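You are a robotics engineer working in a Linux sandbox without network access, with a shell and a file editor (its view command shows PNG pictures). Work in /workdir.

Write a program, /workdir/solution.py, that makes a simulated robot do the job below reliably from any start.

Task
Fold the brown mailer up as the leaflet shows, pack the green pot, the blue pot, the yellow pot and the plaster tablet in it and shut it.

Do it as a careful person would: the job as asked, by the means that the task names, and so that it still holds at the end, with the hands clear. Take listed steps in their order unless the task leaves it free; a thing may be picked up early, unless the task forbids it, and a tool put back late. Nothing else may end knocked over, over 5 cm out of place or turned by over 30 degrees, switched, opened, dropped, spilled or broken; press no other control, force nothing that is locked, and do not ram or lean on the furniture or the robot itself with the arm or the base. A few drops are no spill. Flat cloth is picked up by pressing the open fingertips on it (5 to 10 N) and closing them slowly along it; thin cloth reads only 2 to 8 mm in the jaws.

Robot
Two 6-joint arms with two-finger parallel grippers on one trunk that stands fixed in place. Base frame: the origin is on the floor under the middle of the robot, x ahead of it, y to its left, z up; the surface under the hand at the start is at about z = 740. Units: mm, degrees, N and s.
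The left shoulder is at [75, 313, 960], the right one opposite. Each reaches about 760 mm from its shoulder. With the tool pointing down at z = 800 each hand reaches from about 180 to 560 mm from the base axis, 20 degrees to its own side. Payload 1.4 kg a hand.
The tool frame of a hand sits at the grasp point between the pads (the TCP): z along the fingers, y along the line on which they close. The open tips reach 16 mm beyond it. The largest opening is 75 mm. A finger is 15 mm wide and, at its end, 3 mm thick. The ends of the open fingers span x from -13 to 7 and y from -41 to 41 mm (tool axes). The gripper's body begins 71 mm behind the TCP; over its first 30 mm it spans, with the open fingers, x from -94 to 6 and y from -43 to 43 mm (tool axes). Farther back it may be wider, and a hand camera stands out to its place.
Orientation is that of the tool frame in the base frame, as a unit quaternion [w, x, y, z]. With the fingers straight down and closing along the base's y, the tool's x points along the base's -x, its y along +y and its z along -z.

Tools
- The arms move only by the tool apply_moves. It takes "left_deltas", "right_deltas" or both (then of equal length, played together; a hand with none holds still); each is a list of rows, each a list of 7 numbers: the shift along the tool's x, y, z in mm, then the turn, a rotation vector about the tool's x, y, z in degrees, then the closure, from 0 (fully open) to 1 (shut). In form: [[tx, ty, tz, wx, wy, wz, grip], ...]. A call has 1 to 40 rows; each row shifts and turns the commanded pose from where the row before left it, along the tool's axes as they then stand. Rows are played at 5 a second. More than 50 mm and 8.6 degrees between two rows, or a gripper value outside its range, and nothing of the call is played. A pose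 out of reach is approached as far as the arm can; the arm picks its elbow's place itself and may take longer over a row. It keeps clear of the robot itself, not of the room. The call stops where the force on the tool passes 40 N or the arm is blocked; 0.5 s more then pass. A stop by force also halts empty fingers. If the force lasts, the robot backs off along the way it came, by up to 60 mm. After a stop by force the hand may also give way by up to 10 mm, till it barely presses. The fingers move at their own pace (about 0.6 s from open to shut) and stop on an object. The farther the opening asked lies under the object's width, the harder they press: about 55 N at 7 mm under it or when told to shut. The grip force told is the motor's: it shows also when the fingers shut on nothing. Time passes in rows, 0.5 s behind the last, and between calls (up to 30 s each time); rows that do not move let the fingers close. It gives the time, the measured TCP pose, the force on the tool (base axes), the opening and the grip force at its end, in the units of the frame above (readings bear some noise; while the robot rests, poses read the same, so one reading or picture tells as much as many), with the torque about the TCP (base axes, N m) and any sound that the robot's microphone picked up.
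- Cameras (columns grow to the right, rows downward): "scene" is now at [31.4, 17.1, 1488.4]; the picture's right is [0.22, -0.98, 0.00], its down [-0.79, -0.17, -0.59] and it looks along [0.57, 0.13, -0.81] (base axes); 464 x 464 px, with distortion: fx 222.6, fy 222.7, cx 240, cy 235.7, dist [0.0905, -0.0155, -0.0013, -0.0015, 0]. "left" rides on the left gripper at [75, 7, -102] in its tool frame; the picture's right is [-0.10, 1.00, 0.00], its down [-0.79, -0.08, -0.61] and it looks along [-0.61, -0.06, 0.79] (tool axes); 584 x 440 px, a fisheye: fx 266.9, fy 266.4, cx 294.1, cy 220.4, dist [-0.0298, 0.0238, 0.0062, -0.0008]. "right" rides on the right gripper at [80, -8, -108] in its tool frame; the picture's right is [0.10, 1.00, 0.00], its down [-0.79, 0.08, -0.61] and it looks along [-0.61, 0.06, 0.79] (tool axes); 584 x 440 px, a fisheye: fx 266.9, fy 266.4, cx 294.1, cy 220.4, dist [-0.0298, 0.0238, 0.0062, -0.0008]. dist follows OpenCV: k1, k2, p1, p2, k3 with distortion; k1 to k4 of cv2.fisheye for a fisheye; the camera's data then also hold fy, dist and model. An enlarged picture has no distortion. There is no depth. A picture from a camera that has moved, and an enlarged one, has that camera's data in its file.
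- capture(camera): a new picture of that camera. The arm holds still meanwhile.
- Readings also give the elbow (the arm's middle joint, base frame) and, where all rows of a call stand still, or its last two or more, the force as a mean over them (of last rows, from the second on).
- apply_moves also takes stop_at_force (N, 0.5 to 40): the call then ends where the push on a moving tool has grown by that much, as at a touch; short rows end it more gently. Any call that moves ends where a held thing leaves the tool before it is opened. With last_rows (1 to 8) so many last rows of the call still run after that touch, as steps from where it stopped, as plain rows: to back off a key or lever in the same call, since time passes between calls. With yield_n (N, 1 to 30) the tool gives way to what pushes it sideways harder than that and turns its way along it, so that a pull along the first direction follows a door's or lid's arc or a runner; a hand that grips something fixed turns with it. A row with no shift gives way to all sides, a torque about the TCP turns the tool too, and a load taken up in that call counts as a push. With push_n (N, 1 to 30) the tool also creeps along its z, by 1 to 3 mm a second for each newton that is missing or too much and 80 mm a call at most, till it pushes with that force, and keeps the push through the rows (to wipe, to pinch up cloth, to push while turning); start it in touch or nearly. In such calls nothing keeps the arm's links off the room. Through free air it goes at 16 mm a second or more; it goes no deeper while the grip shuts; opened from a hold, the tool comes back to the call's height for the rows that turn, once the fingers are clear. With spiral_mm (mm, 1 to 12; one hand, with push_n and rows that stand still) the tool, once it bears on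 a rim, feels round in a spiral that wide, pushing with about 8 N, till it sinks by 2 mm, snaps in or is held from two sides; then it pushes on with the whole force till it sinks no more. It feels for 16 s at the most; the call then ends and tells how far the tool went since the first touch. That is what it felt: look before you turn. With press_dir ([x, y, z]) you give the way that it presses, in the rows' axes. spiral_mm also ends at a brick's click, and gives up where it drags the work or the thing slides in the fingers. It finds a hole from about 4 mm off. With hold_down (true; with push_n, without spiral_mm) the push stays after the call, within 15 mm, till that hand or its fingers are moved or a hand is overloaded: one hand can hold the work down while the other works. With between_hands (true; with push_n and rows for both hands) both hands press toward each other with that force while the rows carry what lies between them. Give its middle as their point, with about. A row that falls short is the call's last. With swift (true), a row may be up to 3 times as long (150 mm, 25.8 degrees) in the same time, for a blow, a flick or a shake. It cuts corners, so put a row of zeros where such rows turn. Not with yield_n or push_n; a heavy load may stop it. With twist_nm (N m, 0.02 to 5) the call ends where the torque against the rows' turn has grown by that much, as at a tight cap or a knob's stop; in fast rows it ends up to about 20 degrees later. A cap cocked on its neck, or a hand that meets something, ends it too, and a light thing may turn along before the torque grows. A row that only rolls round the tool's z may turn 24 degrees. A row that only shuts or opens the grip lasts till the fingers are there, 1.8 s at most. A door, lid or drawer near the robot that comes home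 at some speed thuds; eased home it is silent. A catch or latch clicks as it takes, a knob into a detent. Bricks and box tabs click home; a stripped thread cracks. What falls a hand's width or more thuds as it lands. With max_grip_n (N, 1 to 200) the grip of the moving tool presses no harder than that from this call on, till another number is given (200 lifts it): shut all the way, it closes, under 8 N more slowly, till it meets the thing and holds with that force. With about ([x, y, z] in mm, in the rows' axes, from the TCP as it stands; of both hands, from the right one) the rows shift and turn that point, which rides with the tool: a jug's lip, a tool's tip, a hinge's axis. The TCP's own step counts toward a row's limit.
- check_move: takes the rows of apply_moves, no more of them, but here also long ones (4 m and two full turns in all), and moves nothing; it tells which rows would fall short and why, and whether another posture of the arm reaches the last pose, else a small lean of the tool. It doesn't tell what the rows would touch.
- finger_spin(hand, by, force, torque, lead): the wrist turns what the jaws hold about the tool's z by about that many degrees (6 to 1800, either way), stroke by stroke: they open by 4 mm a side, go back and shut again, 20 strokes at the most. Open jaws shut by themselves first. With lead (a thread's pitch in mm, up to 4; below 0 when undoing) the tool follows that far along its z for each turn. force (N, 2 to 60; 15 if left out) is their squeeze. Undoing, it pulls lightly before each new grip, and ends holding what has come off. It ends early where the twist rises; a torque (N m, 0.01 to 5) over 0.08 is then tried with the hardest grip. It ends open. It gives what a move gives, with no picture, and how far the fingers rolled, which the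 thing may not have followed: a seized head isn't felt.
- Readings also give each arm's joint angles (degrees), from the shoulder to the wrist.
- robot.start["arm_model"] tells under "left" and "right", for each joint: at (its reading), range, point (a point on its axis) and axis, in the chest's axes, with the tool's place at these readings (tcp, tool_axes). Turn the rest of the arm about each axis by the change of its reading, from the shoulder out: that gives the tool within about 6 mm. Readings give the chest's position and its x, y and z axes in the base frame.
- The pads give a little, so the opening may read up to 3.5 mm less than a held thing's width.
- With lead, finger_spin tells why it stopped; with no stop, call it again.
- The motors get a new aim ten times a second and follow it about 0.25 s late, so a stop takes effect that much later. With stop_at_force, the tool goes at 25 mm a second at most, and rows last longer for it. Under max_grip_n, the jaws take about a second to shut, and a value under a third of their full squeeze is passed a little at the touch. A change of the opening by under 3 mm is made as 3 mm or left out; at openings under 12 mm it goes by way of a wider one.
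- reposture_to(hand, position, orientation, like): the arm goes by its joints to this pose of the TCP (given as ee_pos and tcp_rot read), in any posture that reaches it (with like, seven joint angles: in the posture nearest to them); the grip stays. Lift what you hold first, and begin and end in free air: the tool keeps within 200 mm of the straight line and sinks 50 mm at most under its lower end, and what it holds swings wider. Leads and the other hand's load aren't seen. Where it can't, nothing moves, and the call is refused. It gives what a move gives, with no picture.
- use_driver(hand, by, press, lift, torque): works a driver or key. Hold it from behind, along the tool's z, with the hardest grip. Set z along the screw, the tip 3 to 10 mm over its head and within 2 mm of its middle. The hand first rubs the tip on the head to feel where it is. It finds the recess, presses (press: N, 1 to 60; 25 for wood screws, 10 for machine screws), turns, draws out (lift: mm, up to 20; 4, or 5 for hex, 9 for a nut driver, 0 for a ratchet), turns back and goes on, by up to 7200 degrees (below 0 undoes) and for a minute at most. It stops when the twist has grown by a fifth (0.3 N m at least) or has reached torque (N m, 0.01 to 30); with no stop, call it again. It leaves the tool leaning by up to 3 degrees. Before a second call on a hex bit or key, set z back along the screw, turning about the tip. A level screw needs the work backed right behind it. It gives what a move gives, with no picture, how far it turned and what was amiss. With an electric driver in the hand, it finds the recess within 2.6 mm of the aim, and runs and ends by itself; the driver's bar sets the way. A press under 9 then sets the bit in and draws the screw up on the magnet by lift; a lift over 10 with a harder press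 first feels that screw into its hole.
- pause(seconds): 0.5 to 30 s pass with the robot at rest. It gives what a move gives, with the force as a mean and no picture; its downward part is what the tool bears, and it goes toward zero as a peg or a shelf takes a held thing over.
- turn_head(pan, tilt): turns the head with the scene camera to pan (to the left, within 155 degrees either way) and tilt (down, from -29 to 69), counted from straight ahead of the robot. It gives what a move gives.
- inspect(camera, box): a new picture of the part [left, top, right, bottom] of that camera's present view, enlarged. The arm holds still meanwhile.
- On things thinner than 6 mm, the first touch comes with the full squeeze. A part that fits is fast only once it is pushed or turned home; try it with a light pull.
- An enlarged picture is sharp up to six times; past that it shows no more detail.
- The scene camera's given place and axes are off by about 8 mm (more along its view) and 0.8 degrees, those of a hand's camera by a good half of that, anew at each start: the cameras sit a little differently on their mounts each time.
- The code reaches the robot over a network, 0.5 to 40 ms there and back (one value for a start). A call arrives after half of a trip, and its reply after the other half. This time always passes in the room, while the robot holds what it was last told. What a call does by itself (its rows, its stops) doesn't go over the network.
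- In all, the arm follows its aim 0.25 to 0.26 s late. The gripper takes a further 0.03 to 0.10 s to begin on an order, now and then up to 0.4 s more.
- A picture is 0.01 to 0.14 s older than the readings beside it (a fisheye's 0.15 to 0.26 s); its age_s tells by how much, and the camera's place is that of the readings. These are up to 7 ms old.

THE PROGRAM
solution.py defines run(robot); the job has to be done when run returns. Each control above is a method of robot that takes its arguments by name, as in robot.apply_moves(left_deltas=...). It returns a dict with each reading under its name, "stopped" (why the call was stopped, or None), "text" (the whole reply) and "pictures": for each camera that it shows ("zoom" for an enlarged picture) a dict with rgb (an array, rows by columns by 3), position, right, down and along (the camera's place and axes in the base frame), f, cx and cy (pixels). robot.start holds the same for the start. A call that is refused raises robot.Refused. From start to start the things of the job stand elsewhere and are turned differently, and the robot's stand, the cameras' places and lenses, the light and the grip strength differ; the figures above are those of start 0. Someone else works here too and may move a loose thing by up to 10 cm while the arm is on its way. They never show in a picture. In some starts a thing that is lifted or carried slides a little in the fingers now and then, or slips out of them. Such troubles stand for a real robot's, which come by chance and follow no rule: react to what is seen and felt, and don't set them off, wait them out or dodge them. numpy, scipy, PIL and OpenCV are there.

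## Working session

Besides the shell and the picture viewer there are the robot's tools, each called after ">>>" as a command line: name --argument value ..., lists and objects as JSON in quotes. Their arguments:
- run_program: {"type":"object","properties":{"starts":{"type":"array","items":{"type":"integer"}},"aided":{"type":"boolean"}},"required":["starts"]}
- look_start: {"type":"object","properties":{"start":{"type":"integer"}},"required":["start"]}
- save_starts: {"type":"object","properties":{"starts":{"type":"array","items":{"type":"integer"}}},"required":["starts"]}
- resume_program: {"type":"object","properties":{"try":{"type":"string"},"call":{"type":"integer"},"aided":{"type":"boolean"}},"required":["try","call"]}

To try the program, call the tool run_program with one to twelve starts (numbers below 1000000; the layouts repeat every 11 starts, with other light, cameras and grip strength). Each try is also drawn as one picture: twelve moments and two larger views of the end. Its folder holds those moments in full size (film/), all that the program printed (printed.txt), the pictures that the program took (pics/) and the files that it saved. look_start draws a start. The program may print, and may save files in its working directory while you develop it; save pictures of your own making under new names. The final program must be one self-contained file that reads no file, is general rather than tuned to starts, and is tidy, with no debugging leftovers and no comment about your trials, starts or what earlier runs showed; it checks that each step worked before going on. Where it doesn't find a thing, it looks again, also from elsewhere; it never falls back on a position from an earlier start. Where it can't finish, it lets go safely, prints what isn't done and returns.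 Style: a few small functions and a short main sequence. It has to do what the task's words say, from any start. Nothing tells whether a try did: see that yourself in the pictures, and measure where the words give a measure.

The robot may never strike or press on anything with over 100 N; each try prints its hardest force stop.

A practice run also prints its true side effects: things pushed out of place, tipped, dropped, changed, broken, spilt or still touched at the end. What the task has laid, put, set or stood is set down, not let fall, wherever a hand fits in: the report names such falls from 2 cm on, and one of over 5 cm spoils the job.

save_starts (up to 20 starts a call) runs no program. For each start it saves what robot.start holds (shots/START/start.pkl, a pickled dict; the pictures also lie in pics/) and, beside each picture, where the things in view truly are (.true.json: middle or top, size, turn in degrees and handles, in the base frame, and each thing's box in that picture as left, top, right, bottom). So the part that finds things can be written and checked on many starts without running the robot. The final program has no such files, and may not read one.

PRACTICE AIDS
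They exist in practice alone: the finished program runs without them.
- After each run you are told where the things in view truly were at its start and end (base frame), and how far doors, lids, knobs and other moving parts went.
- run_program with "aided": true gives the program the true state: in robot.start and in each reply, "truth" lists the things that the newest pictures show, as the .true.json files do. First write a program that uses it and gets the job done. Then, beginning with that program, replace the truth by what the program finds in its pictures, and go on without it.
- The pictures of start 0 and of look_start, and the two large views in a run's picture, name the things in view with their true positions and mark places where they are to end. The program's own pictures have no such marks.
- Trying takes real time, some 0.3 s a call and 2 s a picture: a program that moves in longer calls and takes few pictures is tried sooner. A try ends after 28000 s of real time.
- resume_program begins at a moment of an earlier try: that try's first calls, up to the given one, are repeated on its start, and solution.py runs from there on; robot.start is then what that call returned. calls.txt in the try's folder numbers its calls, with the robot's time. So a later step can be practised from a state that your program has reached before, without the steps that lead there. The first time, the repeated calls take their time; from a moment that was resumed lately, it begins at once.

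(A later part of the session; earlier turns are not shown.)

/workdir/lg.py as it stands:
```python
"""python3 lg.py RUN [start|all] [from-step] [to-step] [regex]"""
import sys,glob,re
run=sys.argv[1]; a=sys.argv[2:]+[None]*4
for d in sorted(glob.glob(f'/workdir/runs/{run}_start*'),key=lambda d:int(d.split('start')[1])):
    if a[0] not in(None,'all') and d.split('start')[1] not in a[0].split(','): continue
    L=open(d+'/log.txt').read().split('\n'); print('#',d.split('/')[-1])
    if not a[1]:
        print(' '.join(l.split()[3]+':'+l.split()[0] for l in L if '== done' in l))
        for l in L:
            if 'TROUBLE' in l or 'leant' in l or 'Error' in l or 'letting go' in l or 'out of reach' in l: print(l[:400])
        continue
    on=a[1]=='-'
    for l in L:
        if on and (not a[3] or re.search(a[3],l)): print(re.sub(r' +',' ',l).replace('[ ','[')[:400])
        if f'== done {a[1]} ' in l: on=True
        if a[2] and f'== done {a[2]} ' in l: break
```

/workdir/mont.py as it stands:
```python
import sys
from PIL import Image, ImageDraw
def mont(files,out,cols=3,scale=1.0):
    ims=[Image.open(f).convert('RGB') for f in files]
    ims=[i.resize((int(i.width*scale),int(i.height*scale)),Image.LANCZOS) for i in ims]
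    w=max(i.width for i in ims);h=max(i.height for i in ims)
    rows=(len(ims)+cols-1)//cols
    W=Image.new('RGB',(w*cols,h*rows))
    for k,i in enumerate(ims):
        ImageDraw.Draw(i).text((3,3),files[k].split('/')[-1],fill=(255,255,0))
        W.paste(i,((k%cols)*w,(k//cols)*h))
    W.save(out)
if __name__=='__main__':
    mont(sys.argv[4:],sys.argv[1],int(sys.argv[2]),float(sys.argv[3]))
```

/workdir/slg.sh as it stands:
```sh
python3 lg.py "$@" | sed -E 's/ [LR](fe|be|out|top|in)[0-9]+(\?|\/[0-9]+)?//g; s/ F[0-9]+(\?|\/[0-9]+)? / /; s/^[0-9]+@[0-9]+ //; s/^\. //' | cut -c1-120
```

```bash
cd /workdir; cat src/g_lay.py
```

```text
from f_move import *

# ---------------------------------------------------------------- getting ready

SURVEY = [(19, 11, 113, 31, 83, -107), (62, 32, 97, 37, 130, -74), (12, 40, 83, 66, 47, 12), (6, 24, 107, 36, 43, 76), (39, 54, 48, 78, 88, 105)]
SQUARE = -90                      # the mailer's turn when its front faces the robot
FLAT = SQUARE - 15                # while its front edge is lifted
ASKEW = SQUARE + 58               # and while its back wall is creased
NOOKS = np.array([[(-150, -54, 0), (-.7, -.7, 0)], [(150, 54, 0), (.7, .7, 0)],      # in the blank's outline: place, way out
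                  [(93, 194, 0), (.8, .6, 0)], [(1, -92, 0), (0, -1.3, 0)]])
NOOK_PAIRS = [NOOKS[[*pair]] * (s, 1, 1) for pair in ((0, 1), (0, 2), (3, 2)) for s in (1, -1)]


def sight_blank(rig, camera, view, blank):
    """A sighting of the flat blank by a camera whose errors are not yet known, if it is a good one."""
    best = []
    for start in (blank, find_mailer(view, blank, blank.pose.p, 120, yaw_of(blank.pose) + np.arange(-30, 31, 5))):
        model, info = fit([view], start, np.r_[20, 20, 20, 4, 4, 4, [.01] * len(HINGES)], (32, 26, 20, 14, 9, 6, 4, 3, 3))
        best.append((*support([view], model), model, info))
    found, due, model, info = max(best, key=lambda b: b[0])
    at = view.pose if camera == 'scene' else rig.hands[camera].seen_from
    return [sighting(camera, at, view, model, info)] if found > max(60, .7 * due) else []


def find_blank(rig):
    view = rig.from_head()
    rig.mailer = find_mailer(view, Mailer(Pose()), vec(470, 30, 0), 260, range(0, 360, 5))
    return sight_blank(rig, 'scene', rig.from_head(grid(rig.mailer.pose(MIDDLE), 260, 260).reshape(-1, 3)), rig.mailer)


def survey(rig):
    """Looks at the flat blank from many sides, to learn where cameras and fingers truly are."""
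    rig.note(rig.robot.turn_head(pan=0, tilt=60))
    for hand in rig.hands.values():
        hand.home()
    sightings = find_blank(rig)
    require(sightings, 'the flat mailer is not to be seen')
    for h, hand in rig.hands.items():
        seen = []
        for q in SURVEY:
            hand.go(*hand.swing(vec(q), OPEN), step=48)
            view = rig.from_hand(hand)
            seen += sight_blank(rig, h, view, rig.mailer)
            fingers, info = fit([view], Fingers(view.pose @ hand.mount.inv(), OPEN), vec(15, 15, 15, 1.5, 1.5, 1.5), (12, 9, 6, 4, 3, 2, 1.5, 1.5))
            if support([view], fingers, 1)[0] > 42:
                sightings.append(sighting(h, hand.seen_from, view, fingers, info))
        hand.home()
        require(len(seen) > 2, 'the hand\'s camera does not show the mailer')
        sightings += seen
    before = rig.mailer.pose
    sightings += find_blank(rig)
    require(np.linalg.norm(rig.mailer.pose.p - before.p) < 12, 'the mailer was moved')
    place, rig.head, _ = calibrate(rig.hands, before, sightings)
    rig.mailer = Mailer(place)
    for hand in rig.hands.values():
        hand.goal = hand.joints()
    rig.table = find_table(rig.from_head(), rig.mailer)


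def search(rig, names):
    """Where things are: as the head sees them, with the hands out of the way, or else as a hand sees them from above."""
    found = {}

    def scan(view, middle):
        for name in names:
            seen = find_thing(view, name, middle, 250)
            found[name] = max(found.get(name, seen), seen, key=lambda s: s[0])
        return min(score for score, _ in found.values()) > .56

    for hand in rig.hands.values():
        if not (rig.holder and rig.holder.hand is hand):
            hand.home()
    middles = [vec(rig.table.front + 190, y, TABLE) for y in (rig.table.left - 210, rig.table.left - 580)]
    good = [scan(rig.from_head(grid(middle, 230, 230).reshape(-1, 3)), middle) for middle in middles][-1]
    for hand in rig.hands.values():
        for y in (-330, -120):
            if not good and not rig.holder:
                hand.travel(hand.upright(vec(400, y * SIGN[hand.h], TABLE + 260), 10, OPEN))
                good = scan(rig.from_hand(hand), vec(480, y * SIGN[hand.h], 0))
                hand.home()
    for name, (score, _) in found.items():
        require(score > .45, f'the {name} is not to be seen')
    return {name: pose for name, (_, pose) in found.items()}


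Grasp = namedtuple('Grasp', 'hand lean twist')
Load = namedtuple('Load', 'hand held way')      # a thing in a hand, and the (place, bearing of the jaws) it has come by


def grasp_aim(grasp, name, thing, height):
    """The aim that has the pads at the middle of a thing; without a twist, the tablet is taken by its ends."""
    aim = grasp.hand.upright(thing.p, grasp.lean, OPEN)
    Q = turn(0, 0, wrap(grasp.twist + (name == TABLET) * (yaw_of(thing) - bearing(aim.pose.Q[:, 1])), 180)) @ aim.pose.Q
    return aim._replace(pose=Pose(thing.p + (height + THINGS[name].grip) * Z - Q @ (-3, 0, 4), Q))


def choose_grasp(rig, name, thing):
    hand = min(rig.hands.values(), key=lambda hand: np.linalg.norm(thing.p - hand.points[0]))
    for lean, twist in product((19, 25, 12, 31, 37, 43, 49, 55), (0, 90) if name == TABLET else (0, 45, -45, 80, -80)):
        if all(hand.reaches(grasp_aim(Grasp(hand, lean, twist), name, thing, z)) for z in (0, 60, 120)):
            return Grasp(hand, lean, twist)
    raise Trouble(f'the {name} is out of reach')


def easy(grasp):
    return grasp.lean < 28


def pick(rig, name, thing):
    """Takes a thing up; gives the hand and the thing's pose in it."""
    grasp, height = choose_grasp(rig, name, thing), 120
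    hand = grasp.hand
    hand.travel(grasp_aim(grasp, name, thing, height))
    for _ in range(6):
        before, (score, thing) = thing, find_thing(rig.from_hand(hand), name, thing.p, 130)
        require(score > .45, f'the {name} is not where it was')
        stayed = np.linalg.norm(thing.p - before.p) < (9 if height < 120 else 25)
        if stayed and height < 120:
            break
        height, grasp = 45 if stayed else 120, grasp if stayed else choose_grasp(rig, name, thing)
        require(grasp.hand is hand, f'the {name} was moved')
        hand.go(grasp_aim(grasp, name, thing, height), step=35)
    hand.go(*(grasp_aim(grasp, name, thing, z) for z in (40, 18, 0)), step=12)
    hand.go(hand.aim._replace(width=0), max_grip_n=30)
    if abs(hand.width() - (32 if grasp.twist == 90 else THINGS[name].width)) > 10:
        hand.let_go(OPEN, 0, 110 * Z)
        raise Trouble(f'the {name} is not in the hand')
    held = hand.pose().inv() @ thing
    held.p[1] -= (held.p + held.Q[:, 2] * 18)[1]
    rig.load = Load(hand, held, [(thing.p, bearing(hand.aim.pose.Q[:, 1]))])
    return hand, held


def carrying(hand, held, p, yaw):
    """The aim that has a held thing upright with its foot at p and the jaws' line at a bearing."""
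    Q = turn(0, 0, yaw - bearing(held.Q[1])) @ held.Q.T
    return Aim(Pose(p - Q @ held.p, Q), 0, vec(1, 0, 16), NONE)


def carry(hand, held, place, yaw, height=40):
    """Lifts a held thing and brings it over a place, turning the jaws' line to a bearing."""
    foot, start = (hand.aim.pose @ held).p * (1, 1, 0) + place * Z, bearing(hand.aim.pose.Q[:, 1])
    hand.go(*(carrying(hand, held, foot + (place - foot) * t + height * Z, start + wrap(yaw - start) * t) for t in np.linspace(0, 1, 5)), step=30)
    require(hand.width() > 20, 'a thing slipped out')


def set_down(rig, hand, held, place, yaw):
    hand.go(*(carrying(hand, held, place + z * Z, yaw) for z in (40, 12, 5, -1)), step=7)
    rig.load = None
    hand.let_go(hand.width() + 22, 0, 90 * Z)


def park(rig, name, thing, place):
    hand, held = pick(rig, name, thing)
    yaw = bearing(hand.upright(place, 0, 0).pose.Q[:, 1])
    carry(hand, held, place, yaw)
    set_down(rig, hand, held, place, yaw)


def work_places(rig):
    """Where the flat blank is to lie, where the tray is folded, and where it is packed and shut."""
    front, y = rig.table.front, np.clip(rig.table.left - 370, -45, 25)
    far = max(0, front - 282)
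    return [on_table(400 + far, max(y, 0) + 15 + far / 5, FLAT), *(on_table(max(x, front + 52), y, SQUARE) for x in (400, 388))]


def between(a, b, t):
    """The blank part of the way from one place to another, turning about its middle."""
    yaw = yaw_of(a) + wrap(yaw_of(b) - yaw_of(a)) * t
    return on_table(*(a(MIDDLE) * (1 - t) + b(MIDDLE) * t - turn(0, 0, yaw) @ MIDDLE)[:2], yaw)


def through(*stops):
    return [stops[0]] + [between(a, b, t) for a, b in zip(stops, stops[1:]) for t in np.linspace(0, 1, 7)[1:]]


def route(rig):
    """The places that the flat blank is slid through. A big turn is made near the table's front, with no panel quite over its edge."""
    here, goal = rig.mailer.pose, work_places(rig)[0]
    spin, stops = wrap(FLAT - yaw_of(here)), [here]
    for yaw in np.linspace(FLAT - spin, FLAT, int(abs(spin) / 30) + 1)[:-1] if abs(spin) > 45 else ():
        near = min(max(P @ turn(0, 0, yaw + d)[0] for P in outline - MIDDLE) for outline in OUTLINES for d in (-15, 0, 15))
        stops.append(on_table(*((max(395, rig.table.front + 15 - near), goal.p[1], 0) - turn(0, 0, yaw) @ MIDDLE)[:2], yaw))
    return through(*stops, goal)


def room_needed(rig):
    """For the points of the table: how far each is from where the mailer and the hands will sweep."""
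    flat, work, _ = work_places(rig)
    shapes = [place(s) for place in route(rig) + through(flat, on_table(*work.p[:2], ASKEW), work) for s in OUTLINES]
    shapes += [work([(-u, -70, 0), (u, -70, 0), (u, v, 0), (-u, v, 0)]) for u, v in ((255, 45), (170, 260))]
    clear = np.ones(rig.table.room.shape, np.uint8)
    for shape in shapes:
        cv2.fillPoly(clear, [np.int32((shape - rig.table.points[0, 0])[:, :2] / 2.5)], 0)
    return cv2.distanceTransform(clear, cv2.DIST_L2, 5) * 2.5


def set_aside(rig, name, things, apart):
    """Moves a thing to the nearest place that is free, in easy reach and apart from the work."""
    points, table = rig.table.points, rig.table
    reach = np.min([np.linalg.norm((points - hand.points[0])[..., :2], axis=2) for hand in rig.hands.values()], 0)
    gaps = {n: np.linalg.norm(points - thing.p, axis=2) for n, thing in things.items()}
    others = np.min([gaps[n] for n in things if n != name] + [0 * reach + 99], 0)
    room = np.where(gaps[name] < 60, np.minimum(table.left - points[..., 1], points[..., 0] - table.front), table.room)
    lack = sum(np.maximum(0, a) for a in (48 - apart, 35 - room, 78 - others, reach - 470, 335 - points[..., 0]))
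    cost = 30 * lack + .3 * gaps[name] - np.minimum(apart, 75) - np.minimum(room, 70) + 9e3 * (points[..., 1] * things[name].p[1] < 0)
    park(rig, name, things[name], points.reshape(-1, 3)[cost.argmin()])


def clear_table(rig):
    """Sets the things that are in the way, or hard to take, to the side."""
    for _ in range(9):
        things = search(rig, THINGS)
        rig.table = find_table(rig.from_head(), rig.mailer)
        apart = room_needed(rig)
        awkward = [name for name, thing in things.items() if not easy(choose_grasp(rig, name, thing))
                   or apart.flat[np.linalg.norm(rig.table.points - thing.p, axis=2).argmin()] < 32]
        if not awkward:
            return
        set_aside(rig, min(awkward, key=lambda name: things[name].p[0]), things, apart)
    raise Trouble('there is no room on the table')


def slide(rig, way):
    """Slides the flat blank along a way, as far as the arms can, between two fingertips set into opposite nooks of its outline."""
    def over(hand, p):
        return hand.upright(p, hand.lean_to_reach(p) + 4, 0)

    def followed(pair):
        """How far a pair of nooks can be followed, and whether the front one's push turns the blank the right way."""
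        helps = np.clip(round(wrap(yaw_of(way[-1]) - yaw_of(way[0])) / 6), -1, 1) * np.sign(min(pair, key=lambda nook: nook[0, 1])[0, 0])
        for i, place in enumerate(way):
            P = place(pair[:, 0])
            skew = abs(wrap(bearing(P[0] - P[1]) - 90))
            if (skew > 60 + 5 * rig.tries or P[:, 0].min() < rig.table.front + 25 - 5 * rig.tries
                    or P[:, 1].max() > rig.table.left - 25 or not all(hand.reaches(over(hand, p)) for hand, p in zip(hands, P))):
                return i, helps
        return len(way), helps, -skew

    def aims(*stops):
        return {hand: [over(hand, place(nook + gap * out + z * Z)) for place, gap, z in stops] for hand, (nook, out) in zip(hands, pair)}

    def lag(hand):
        return np.linalg.norm(hand.lag()[:2])

    def skimming(hand, aim):
        """Just in touch with the table; a tip that lags has dug in and is eased up."""
        return [shifted(aim, (hand.tip()[2] - 3 + np.clip(.5 * lag(hand) - 7, 0, 12)) * Z)]

    def drag():
        """How far the two tips are behind, apart from what they squeeze the blank by."""
        lags = np.array([hand.lag() * (1, 1, 0) for hand in hands])
        line = unit(hands[0].pose().p - hands[1].pose().p)
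        return np.clip(lags - np.outer((1, -1), line) * ((lags[0] - lags[1]) @ line) / 2, -18, 18)

    hands = list(rig.hands.values())
    pair = max((pair[::k] for pair in NOOK_PAIRS for k in (1, -1)), key=followed)
    first, *way = way[:max(1, followed(pair)[0])]
    require(way, 'the mailer lies out of reach')
    starts = aims((first, 16, 55))
    if any(np.linalg.norm(hand.pose().p - aim.pose.p) > 80 for hand, (aim,) in starts.items()):
        for hand in hands:
            hand.home()
    for hand, (aim,) in starts.items():
        hand.travel(aim)
    rig.move(aims(*[(first, 16, z) for z in (35, 22, 14, 9, 5, 1, -3)]), 25)
    for place in [first, *way[(len(way) - 1) % 2::2]]:
        rig.move({hand: skimming(hand, aim) for hand, (aim,) in aims((place, -5, 0)).items()}, 12)
        if max(map(lag, hands)) > 45:
            break
    else:
        rig.move({hand: skimming(hand, shifted(aim, behind)) for (hand, (aim,)), behind in zip(aims((place, -5, 0)).items(), drag())}, 12)
    rig.mailer = Mailer(place, rig.mailer.angles)
    rig.move({hand: [shifted(hand.aim, z * Z - hand.lag()) for z in (5, 14, 55)] for hand in hands}, 25)


def lay_square(rig):
    """Brings the flat blank in front of the robot, with its lid at the far side."""
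    for play in range(14, 26):
        rig.look()
        way = route(rig)
        off = way[0].minus(way[-1])
        if max(-play, rig.table.front + 122 - play - way[-1].p[0]) < off[0] < play and -play < off[1] < play + 16 and abs(off[5]) < .43 * play:
            return
        slide(rig, way)
    raise Trouble('the mailer does not slide')
```

```bash
cd /workdir; sh slg.sh 091 65 clear walls | cut -c1-130 | sed -n '/slide 268 r \[-115 21 4/,$p' | grep -v "^search\|^pick" | head -50; ls runs/091_start65 runs/091_start65/film | head -60
```

```text
slide 268 r [-115 21 4] off [7 0 3] w0.0 F 10 
slide 268 l [-126 165 -1] off [2 4 1] w0.0 F 8 
slide 268 r [-130 29 4] off [7 1 3] w0.0 F 3 
slide 268 l [-135 125 -3] off [6 24 3] w0.0 F 16 
slide 268 r [-143 41 3] off [9 -2 3] w0.0 F 7 
slide 268 l [-137 85 1] off [8 51 0] w0.0 F 9 
slide 268 r [-152 56 3] off [9 -5 3] w0.0 F 5 
slide 274 l [-39 204 58] off [1 3 -2] w0.0 F 6 
slide 274 r [9 -80 62] off [0 1 -1] w0.0 F 2 
look lay_square - q0.12* [474 -20 45] err [-30.7 9.9 -17.5] 
TROUBLE walls the mailer is not to be made out
PRINT ('raising the front and back walls: the mailer is not to be made out',)
withdraw 179 l [-17 209 172] off [0 2 -2] w24.0 F 4 
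withdraw 180 l [187 415 200] off [2 2 0] w74.6 F 5 
withdraw 179 r [5 -83 180] off [-1 0 -1] w24.0 F 7 
withdraw 180 r [-115 -382 200] off [0 2 0] w74.9 F 4 
look measure_anew - q0.12* [423 1 -57] err [-81.2 31.5 -119. ] F-4?
PRINT ('raising the front and back walls: the mailer is not to be made out',)
look measure_anew - q0.11* [420 -59 -54] err [-84.2 -28.5 -116.4] F31?
PRINT ('raising the front and back walls: the mailer is not to be made out',)
look measure_anew - q0.11* [420 -59 -54] err [-84.2 -28.4 -116.5] F31?
PRINT ('raising the front and back walls: the mailer is not to be made out',)

runs/091_start65:
calls.txt
film
film.png
log.txt
look0097.pkl
look0098.pkl
look0115.pkl
look0127.pkl
look0134.pkl
look0141.pkl
pics
printed.txt
solution.py
state_clear.pkl
state_survey.pkl

runs/091_start65/film:
00_0s.png
01_12s.png
02_41s.png
03_64s.png
04_66s.png
05_84s.png
06_102s.png
07_120s.png
08_145s.png
09_163s.png
10_195s.png
11_208s.png
```

```bash
cd /workdir; ls runs/091_start65/pics | tail -14; python3 mont.py m.png 3 1.0 runs/091_start65/film/0[789]*.png runs/091_start65/film/1[01]*.png $(ls runs/091_start65/pics/*.png | tail -1)
```

```text
151_zoom.json
151_zoom.png
156_zoom.json
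156_zoom.png
157_scene.json
157_scene.png
158_zoom.json
158_zoom.png
163_zoom.json
163_zoom.png
164_scene.json
164_scene.png
165_zoom.json
165_zoom.png
```

View /workdir/m.png

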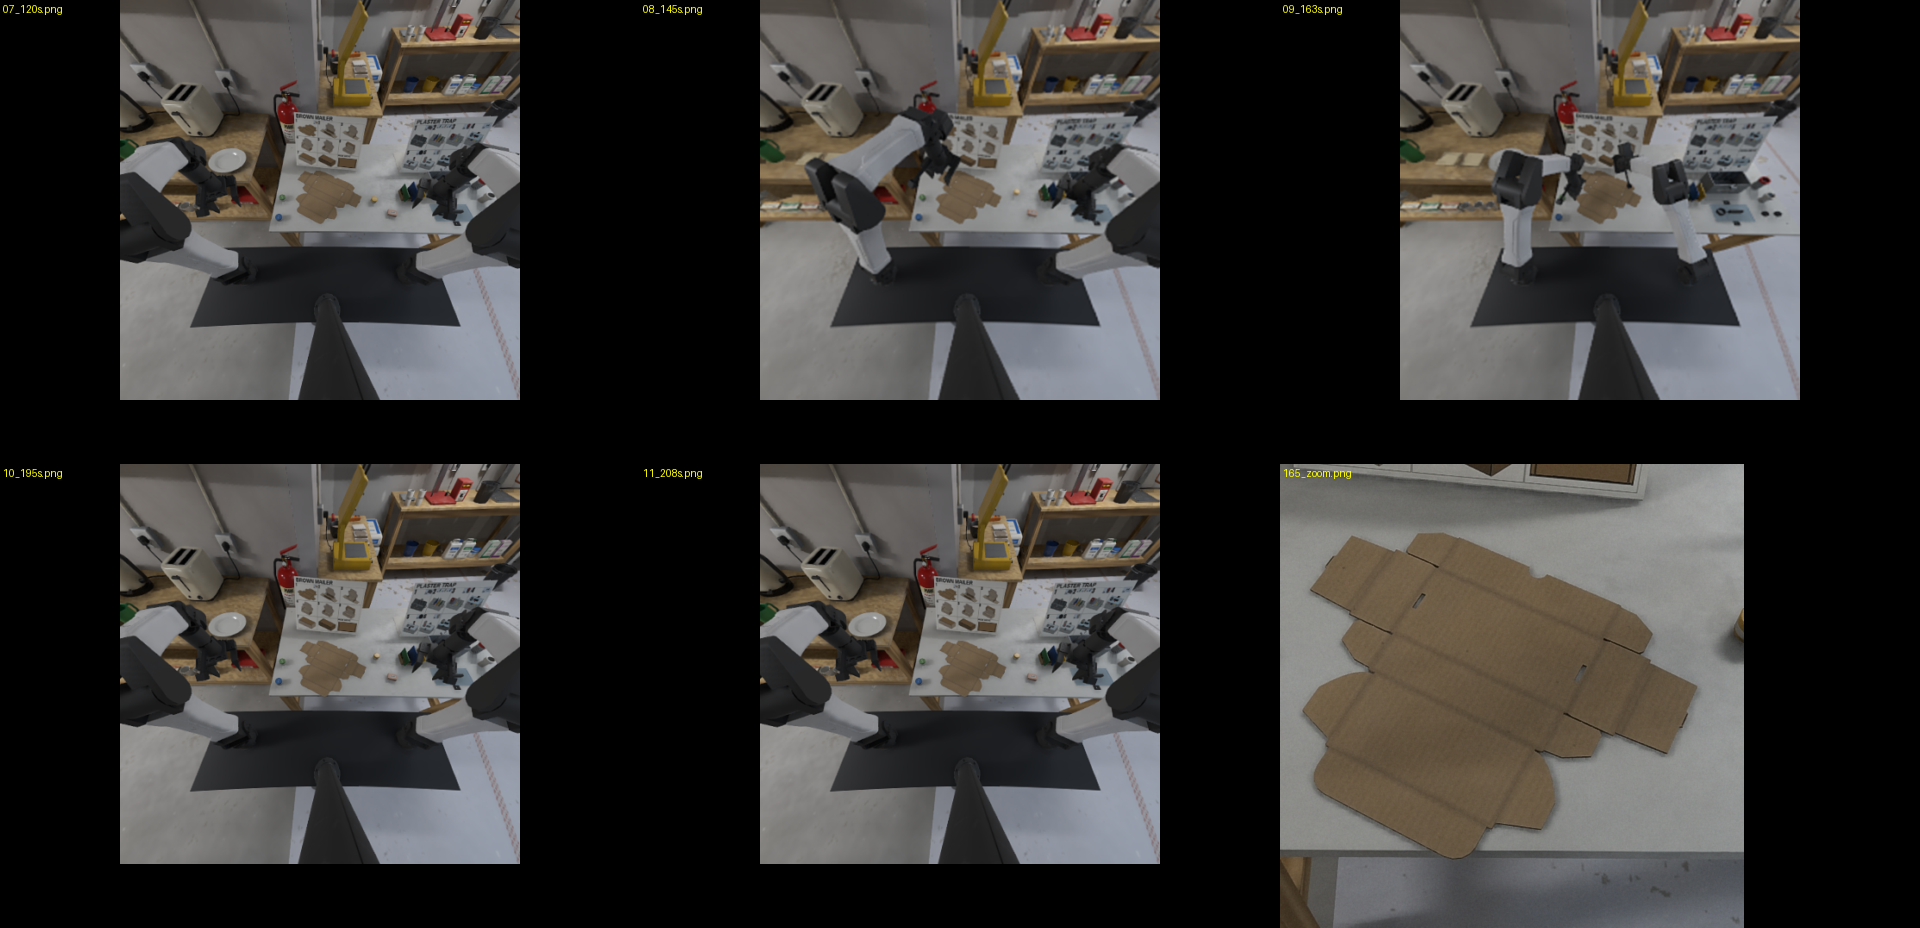

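```bash
cd /workdir; cat src/h_fold.py
```

```text
from g_lay import *

# ---------------------------------------------------------------- folding the tray

def slope(angle):
    """The way along a panel that rises towards the front at an angle."""
    return turn(-angle, 0, 0) @ -Y


def wall_point(u, pitch, angle, r):
    """A place r up the front wall, which stands at an angle to the table while the base is pitched up about its back edge."""
    return vec(u, 49, 1.5) + 98.2 * slope(pitch) + r * slope(angle)


def wall_tool(angle, lean):
    return turn(90 - angle, 0, 0) @ turn(0, lean, 0) @ tool(-Z, X)


def side_tool(lean, aside):
    return turn(0, lean, 0) @ turn(aside, 0, 0) @ tool(-Z, -Y)


def end_tool(lean, spin):
    return turn(0, 0, spin) @ turn(0, lean, 0) @ tool(-Z, -X)


class Holder:
    """A hand that pinches the front wall."""

    def __init__(self, hand, lean, angle=85):
        self.hand, self.lean, self.frame = hand, lean, hand.rig.mailer.pose
        self.u, v, z = hand.tip()
        self.r = z - 1.5
        self.shift = (v - wall_point(0, 0, angle, self.r)[1]) * Y

    def at(self, pitch, angle, press=10, frame=None):
        p = wall_point(self.u, pitch, angle, self.r) + self.shift
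        return self.hand.at(p, wall_tool(angle, self.lean), 0, -press * Z, frame=frame or self.frame)

    def go(self, *stops, step=15):
        self.hand.go(*(self.at(*stop) for stop in stops), step=step)
        require(self.hand.width() > 1, 'the front wall slipped out')


def release(rig, angle=65):
    """The holder lets the front wall down to an angle and leaves it."""
    holder, rig.holder = rig.holder, None
    if holder:
        holder.hand.go(holder.at(0, angle, 0))
        holder.hand.let_go(30, 75, vec(90, 0, 40))
        rig.mailer.angles['front'] = min(rig.mailer.angles['front'], angle)
        holder.hand.home()


def hold_front(rig, hand, lean, u=55):
    """Has the hand hold the creased front wall upright."""
    def at(angle, r, width, press=0, shift=NONE):
        return hand.at(wall_point(u, 0, angle, r) + shift, wall_tool(max(angle, 62), lean), width, -press * Z)

    if rig.holder and rig.holder.hand is hand:
        return
    release(rig)
    angle = np.clip(rig.look(doubt={'front': (10, 90)})['front'], 30, 88)
    hand.travel(at(angle, 70, 36, shift=vec(20, 0, 55)))
    angle = np.clip(rig.look(hand)['front'], 30, 88)
    steep = max(angle, 68)
    hand.go(at(angle, 62, 36, shift=vec(8, 0, 25)), at(angle, 52, 36, shift=8 * Z), at(angle, 36, 36), *(at(steep, 22, w) for w in (26, 15, 7, 0, 0)), step=13)
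    require(1 < hand.width() < 5, 'the front wall is not in the hand')
    hand.go(*(at(a, 22, 0, 8) for a in np.linspace(steep, 85, 4)), step=10)
    rig.look(expect={'front': 85})
    rig.holder = Holder(hand, lean)


def get_under(rig, u, push):
    """A fingertip of the left hand pushes on the front edge, lifts it by friction and rolls under it. Tells whether it did."""
    hand = rig.hands[L]

    def finger(p, angle=76, lean=-8, spin=15, force=NONE):
        return hand.at(p, turn(0, 0, -spin) @ wall_tool(angle, lean), 64, force, finger=-Y - Z)

    hand.travel(finger((u, -116, 45)))
    rig.look(hand)
    hand.go(*(finger((u, -111, z), force=f * -Z) for z, f in ((10, 0), (6, 0), (2, 0), (-1, 3))))
    z = hand.tip()[2]
    hand.go(finger((u, -100, z), force=(0, 0, -3)), finger((u, -100, z), force=(0, push, -3)), step=8)
    touch = vec(0, hand.tip()[1] + 100, z)
    stops = (0,), (1,), (2,), (3,), (4, 76, 0), (5, 76, 15), (5, 76, 30), (6, 66, 30, 5), (8, 56, 30, 0), (11, 52, 30, 0)
    if touch[1] < 14:
        hand.go(*(finger(wall_point(u, a, a, 51) - 1.5 * slope(a + 90) + touch, *how, force=(.5 + a / 60) * slope(a + 90) - push * slope(a))
                  for a, *how in stops), step=4, slow=2)
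    if hand.tip()[1] < -78:
        return True
    hand.go(shifted(hand.aim, 25 * Z)._replace(force=NONE))
    return False


def lift_front(rig):
    """The right hand holds the back wall down while the left one gets under the front edge and pinches it."""
    left, right, u = rig.hands[L], rig.hands[R], 42

    def press(z, force=0, spin=-55, u=42):
        return right.at((u, 88, z), turn(tilt, 0, 0) @ turn(0, 0, 10) @ turn(0, 25 + tilt * .7, 0) @ tool(-Z, heading(spin)), 0, (0, 0, -force))

    for tilt in range(0, 41, 4):
        if right.reaches(press(3), 50):
            break
    right.travel(press(70))
    right.go(press(12), press(7), press(3), press(3, 22), step=25)
    pinched = any(get_under(rig, u, push) for push in vec(7, 7, 6.3, 6.6) - rig.tries * .5)
    if pinched:
        right.go(press(3, 16, -25), step=25)
        left.go(*(left.at(wall_point(u, a, a, r) - 1.5 * slope(a + 90), wall_tool(50, 30), w, (.5 + a / 60) * slope(a + 90) - push * slope(a), -Y - Z)
                  for a, r, w, push in ((15, 51, 64, 6), (20, 50, 58, 6), (28, 46, 50, 5), (36, 36, 42, 3), (44, 26, 34, 1), (50, 20, 30, 0))), step=8)
        left.go(*(left.at(wall_point(u, 50, 50, 20), wall_tool(50, 30), w, 1.5 * slope(140)) for w in (19, 7, 0, 0)))
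        pinched = 1 < left.width() < 5
    right.go(press(5, 0, -25), press(60, 0, -25, 60), press(120, 0, -25, 220), step=30)
    right.home()
    require(pinched, 'the front edge did not come up')
    rig.holder = Holder(left, 30)
    rig.holder.u, rig.holder.r, rig.holder.shift = u, 20, NONE


def crease_back(rig, pitch):
    """The holder lifts the blank, lowers it on to its far end and turns the base over on to the back wall; then sets it down."""
    holder, work = rig.holder, work_places(rig)[1]
    start, bent = holder.frame, rig.mailer.angles['front'] * .5

    def at(frame, pitch, angle, rise=0, press=0, back=0):
        return holder.at(pitch, angle, press, frame @ Pose((0, -back, rise)))

    def turned(t):
        return on_table(*work.p[:2], SQUARE + (ASKEW - SQUARE) * t)

    askew = turned(1)
    way = [at(between(start, askew @ Pose((0, -25, 0)), t), pitch + (85 - pitch) * t, 55 + (30 + bent) * t, 8 + 120 * t) for t in np.linspace(0, 1, 8)]
    way += [at(askew, 85 + 15 * t, 85 + 15 * t + bent, 128 * (1 - t), 0, 25 * (1 - t)) for t in np.linspace(.2, 1, 5)]
    holder.hand.go(*way, step=20)
    holder.hand.go(*(at(askew, a, min(a + bent, 156), 0, 6) for a in range(100, 141, 10)), at(askew, 147, 156, press=7))
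    rig.wait(5)
    way = [at(askew, a, a, rise) for a, rise in ((135, 5), (120, 15), (105, 20), (90, 20), (75, 20))]
    way += [at(turned(1 - t), 70 - 50 * t, 75 + 15 * t, 12) for t in np.linspace(0, 1, 8)]
    holder.hand.go(*way, at(work, 8, 90, 5), step=20)
    holder.frame = work
    holder.go((0, 85, 8), step=8)
    rig.mailer = Mailer(work, rig.mailer.angles)
    rig.look(expect={'front': 85, 'back': 75}, doubt={'back': (0, 100)})
    rig.holder = Holder(holder.hand, holder.lean)


def raise_walls(rig):
    """Leaflet 2: the front and back walls."""
    angles = rig.look()
    if angles['front'] < 20:
        rig.holder = None
        lay_square(rig)
        lift_front(rig)
        crease_back(rig, 50)
    if rig.mailer.angles['back'] < 66:
        hold_front(rig, rig.hands[L], 30, 40)
        crease_back(rig, 0)
    require(rig.mailer.angles['back'] > 62, 'the back wall does not stay up')


def fold_ear(rig, hand, wall):
    name, side = f'{hand.h} {wall} ear', -1 if wall == 'front' else 1
    flip, Q = vec(1, -side, 1), end_tool(33, 10 * (side < 0))

    def at(angle, r=32, gap=3, push=0, shift=NONE):
        hinge = vec(99.7, side * (49 + 18.5 / np.tan(np.radians(rig.mailer.angles[wall]))), 20)
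        return hand.at(hinge + flip * (r * heading(angle) - gap * heading(angle + 90)) + shift, Q, 0, flip * push * heading(angle + 90))

    hand.travel(at(-45, 40, shift=vec(45, 0, 60)))
    rig.look(hand)
    hand.go(at(-45, 40, shift=vec(45, 0, 35)), at(-45, 40, shift=vec(45, 0, 10)), at(-45, 40), step=20)
    hand.go(at(-20, 36), *(at(a, min(32, 38 - a / 14), push=1.5) for a in (0, 15, 30, 45, 60, 75, 90, 110, 130, 150)), at(165, 26, 0, 2), step=10)
    rig.wait(3)
    hand.go(*(at(a, 30, 8) for a in (115, 90, 60)), at(50, 30, 10, shift=vec(35, 0, 25)), at(50, 30, 10, shift=vec(70, 0, 50)), step=20)
    require(rig.look(hand, {name: 95}, {name: (0, 130)})[name] > 75, f'the {name} does not stay in')


def fold_ears(rig, h):
    """Leaflet 3, on one side."""
    for wall in ('front', 'back'):
        if rig.mailer.angles[f'{h} {wall} ear'] < 75:
            hold_front(rig, rig.hands[OTHER[h]], 30 if h == R else 15, 40 if h == R else 55)
            fold_ear(rig, rig.hands[h], wall)


def side_aim(hand, u, z, lean, width, press=0, v=-12, aside=25):
    """Jaws across the side wall; the place is that of the upper, inner finger."""
    return hand.at((u, v, z), side_tool(lean, aside), width, -press * Z, finger=Z - X)


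def crease_side(rig):
    """The holder pitches the base so that the right hand gets under the side flap and can crease it."""
    hand, name = rig.hands[R], 'right outer'
    if rig.mailer.angles[name] > 25:
        return

    def way(*stops):
        return [side_aim(hand, u, z, 45, 0, v=-20, aside=15) for u, z in stops]

    hold_front(rig, rig.hands[L], 30, 40)
    hand.travel(*way((265, 60)))
    rig.look(hand)
    rig.holder.go((10, 88, 0), (20, 88, 0), (30, 88, 0))
    hand.go(*way((228, 12), (196, 10), (190, 28)), step=10)
    rig.holder.go((15, 82, 0), (5, 75, 0), (0, 75, 10))
    hand.go(*way((178, 48), (160, 68), (135, 82), (110, 86), (95, 84)), step=10)
    rig.wait(2)
    hand.go(*way((125, 82), (160, 66), (195, 45), (245, 55)))
    require(rig.look(hand, {name: 42, 'front': 75}, {name: (0, 70)})[name] > 25, 'the right side wall does not stay up')


def ears_aim(hand, z, width, press=0, aside=.3):
    return hand.at((76, 2, z), end_tool(40, 4), width, (0, aside * press, -press))


def bear_on_ears(rig):
    """The left hand's fingers press on the left ears, which stands the front and back walls up; the holder leaves."""
    hand = rig.hands[L]
    at = partial(ears_aim, hand)
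    hold_front(rig, rig.hands[R], 15)
    rig.holder.go((0, 80))
    hand.travel(at(100, 44))
    rig.look(hand, {'front': 80})
    hand.go(at(85, 44), at(70, 44), at(58, 44), at(54, 44), at(50, 44), at(46, 44, 4))
    rig.move({hand: [at(43, 36, 6), at(40, 28, 8), at(37, 20, 12), at(36, 14, 12)],
              rig.holder.hand: [rig.holder.at(0, a, 5) for a in (85, 89, 91, 91)]}, 6)
    hand.go(at(36, 14, 12, 0))
    release(rig, 90)
    hand.go(at(36, 14, 6, 0), at(36, 19, 6, 0), at(36, 19, 6, 0))


def roll_side(rig, hand, bear=lambda press: None):
    """Leaflet 4 and 5 on one side: up with the wall, over the ears and down. A wall that is curled already is stood up from outside.

    bear sets the other hand's press: a hard one keeps the tray from sliding, but leans the lid into the wall's way."""
    holder = rig.hands[OTHER[hand.h]]
    held = holder.pose().p
    if rig.mailer.angles[hand.h + ' top'] < 30:
        up = (185, 42, 45, 0), (172, 57, 45, 15), (163, 66, 45, 35), (154, 72, 45, 58), (134, 80, 45, 58), (114, 82, 45, 58)
        over = (96, 78, 45, 62), (82, 73, 45, 66), (70, 66, 45, 66)
        down = (66, 50, 32, 62), (69, 36, 20, 54), (75, 23, 10, 44), (81, 14, 5, 34, 2), (86, 13, 5, 24, 2)
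    else:
        up = (160, 75, 45, 62), (105, 78, 45, 62)
        over = (56, 76, 45, 62), (58, 58, 38, 55)
        down = (69, 40, 28, 38), (78, 24, 14, 27), (85, 14, 5, 21, 2)
    for stops, press in ((up, 6), (over, 11), (down, 6)):
        bear(press)
        hand.go(*(side_aim(hand, *stop) for stop in stops), step=9)
        require(np.linalg.norm(hand.lag()) < 22 and np.linalg.norm(holder.pose().p - held) < 25, f'the {hand.h} wall does not roll')
    hand.go(*[side_aim(hand, 98, 13, 3, 0)] * 8, step=8, max_grip_n=25)


def pinch_wall(rig, hand):
    """Takes a rolled side wall from above."""
    hand.travel(side_aim(hand, 81, 100, 5, 36))
    rig.look(hand)
    hand.go(*(side_aim(hand, u, z, 5, w) for u, z, w in ((81, 70, 36), (81, 16, 36), (86, 14, 24), (93, 13, 12), *[(99, 13, 0)] * 4)), step=10, max_grip_n=25)
    require(5 < hand.width() < 12, f'the {hand.h} wall is not in the hand')


def seat_tab(rig, hand, clicks):
    """Rocks the pinched wall, which draws the inner wall down till its tab clicks. The hand keeps its pinch."""
    h = hand.h
    for lean, press in ((-6, 10), (-15, 10), (3, 0), (-6, 10), (-15, 10), (-20, 10), (3, 0), (-10, 14), (-20, 14)):
        if rig.clicks == clicks:
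            hand.go(*[side_aim(hand, 99, 13, lean, 0, press)] * 2, step=8)
    hand.go(*[side_aim(hand, 99, 13, 0, 0)] * 2)
    require(rig.clicks > clicks or stands(rig, h), f'the {h} tab did not click')
    rig.mailer.angles.update({f'{h} outer': 90, f'{h} top': 82, f'{h} inner': 98, f'{h} front ear': 90, f'{h} back ear': 90, 'front': 88, 'back': 87})


def stands(rig, h):
    """Whether the side wall was seen to stay upright by itself, which it does only with its tab in the slot."""
    return rig.mailer.angles[h + ' outer'] > 82


def roll_right(rig):
    left, right, clicks = rig.hands[L], rig.hands[R], rig.clicks
    if stands(rig, R):
        pinch_wall(rig, right)
        return seat_tab(rig, right, clicks)
    crease_side(rig)
    bear_on_ears(rig)
    right.travel(side_aim(right, 235, 55, 45, 0))
    rig.look(right, {'front': 88, 'back': 87})
    roll_side(rig, right, lambda press: left.go(ears_aim(left, 36, 19, press, 0)))
    seat_tab(rig, right, clicks)
    left.let_go(35, 0, 80 * Z)


def get_under_left(rig):
    """The right hand tips the tray by its finished wall so that the left one gets under the other flap."""
    left, right = rig.hands[L], rig.hands[R]
    if right.width() > 15:
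        pinch_wall(rig, right)
    left.travel(side_aim(left, 260, 60, 45, 0))
    rig.look(left)
    grip, foot = shifted(right.aim, -right.lag() * (1, 1, 0)), rig.mailer.pose((104, 0, 0))

    def tipped(angle, press=0):
        return grip._replace(pose=grip.pose.moved(np.r_[NONE, angle * rig.mailer.pose.Q[:, 1]], foot), force=-press * Z)

    right.go(tipped(5), tipped(11))
    left.go(*(side_aim(left, u, z, 45, 0) for u, z in ((228, 14), (194, 12), (190, 30))), step=10)
    right.go(tipped(4), tipped(0, 10))
    rig.look()


def roll_left(rig):
    left, right, clicks = rig.hands[L], rig.hands[R], rig.clicks
    if stands(rig, L):
        pinch_wall(rig, left)
    else:
        get_under_left(rig)
        roll_side(rig, left)
        right.let_go(26, 0, 85 * Z)
        right.home()
    seat_tab(rig, left, clicks)
    left.let_go(26, 0, 85 * Z)
```

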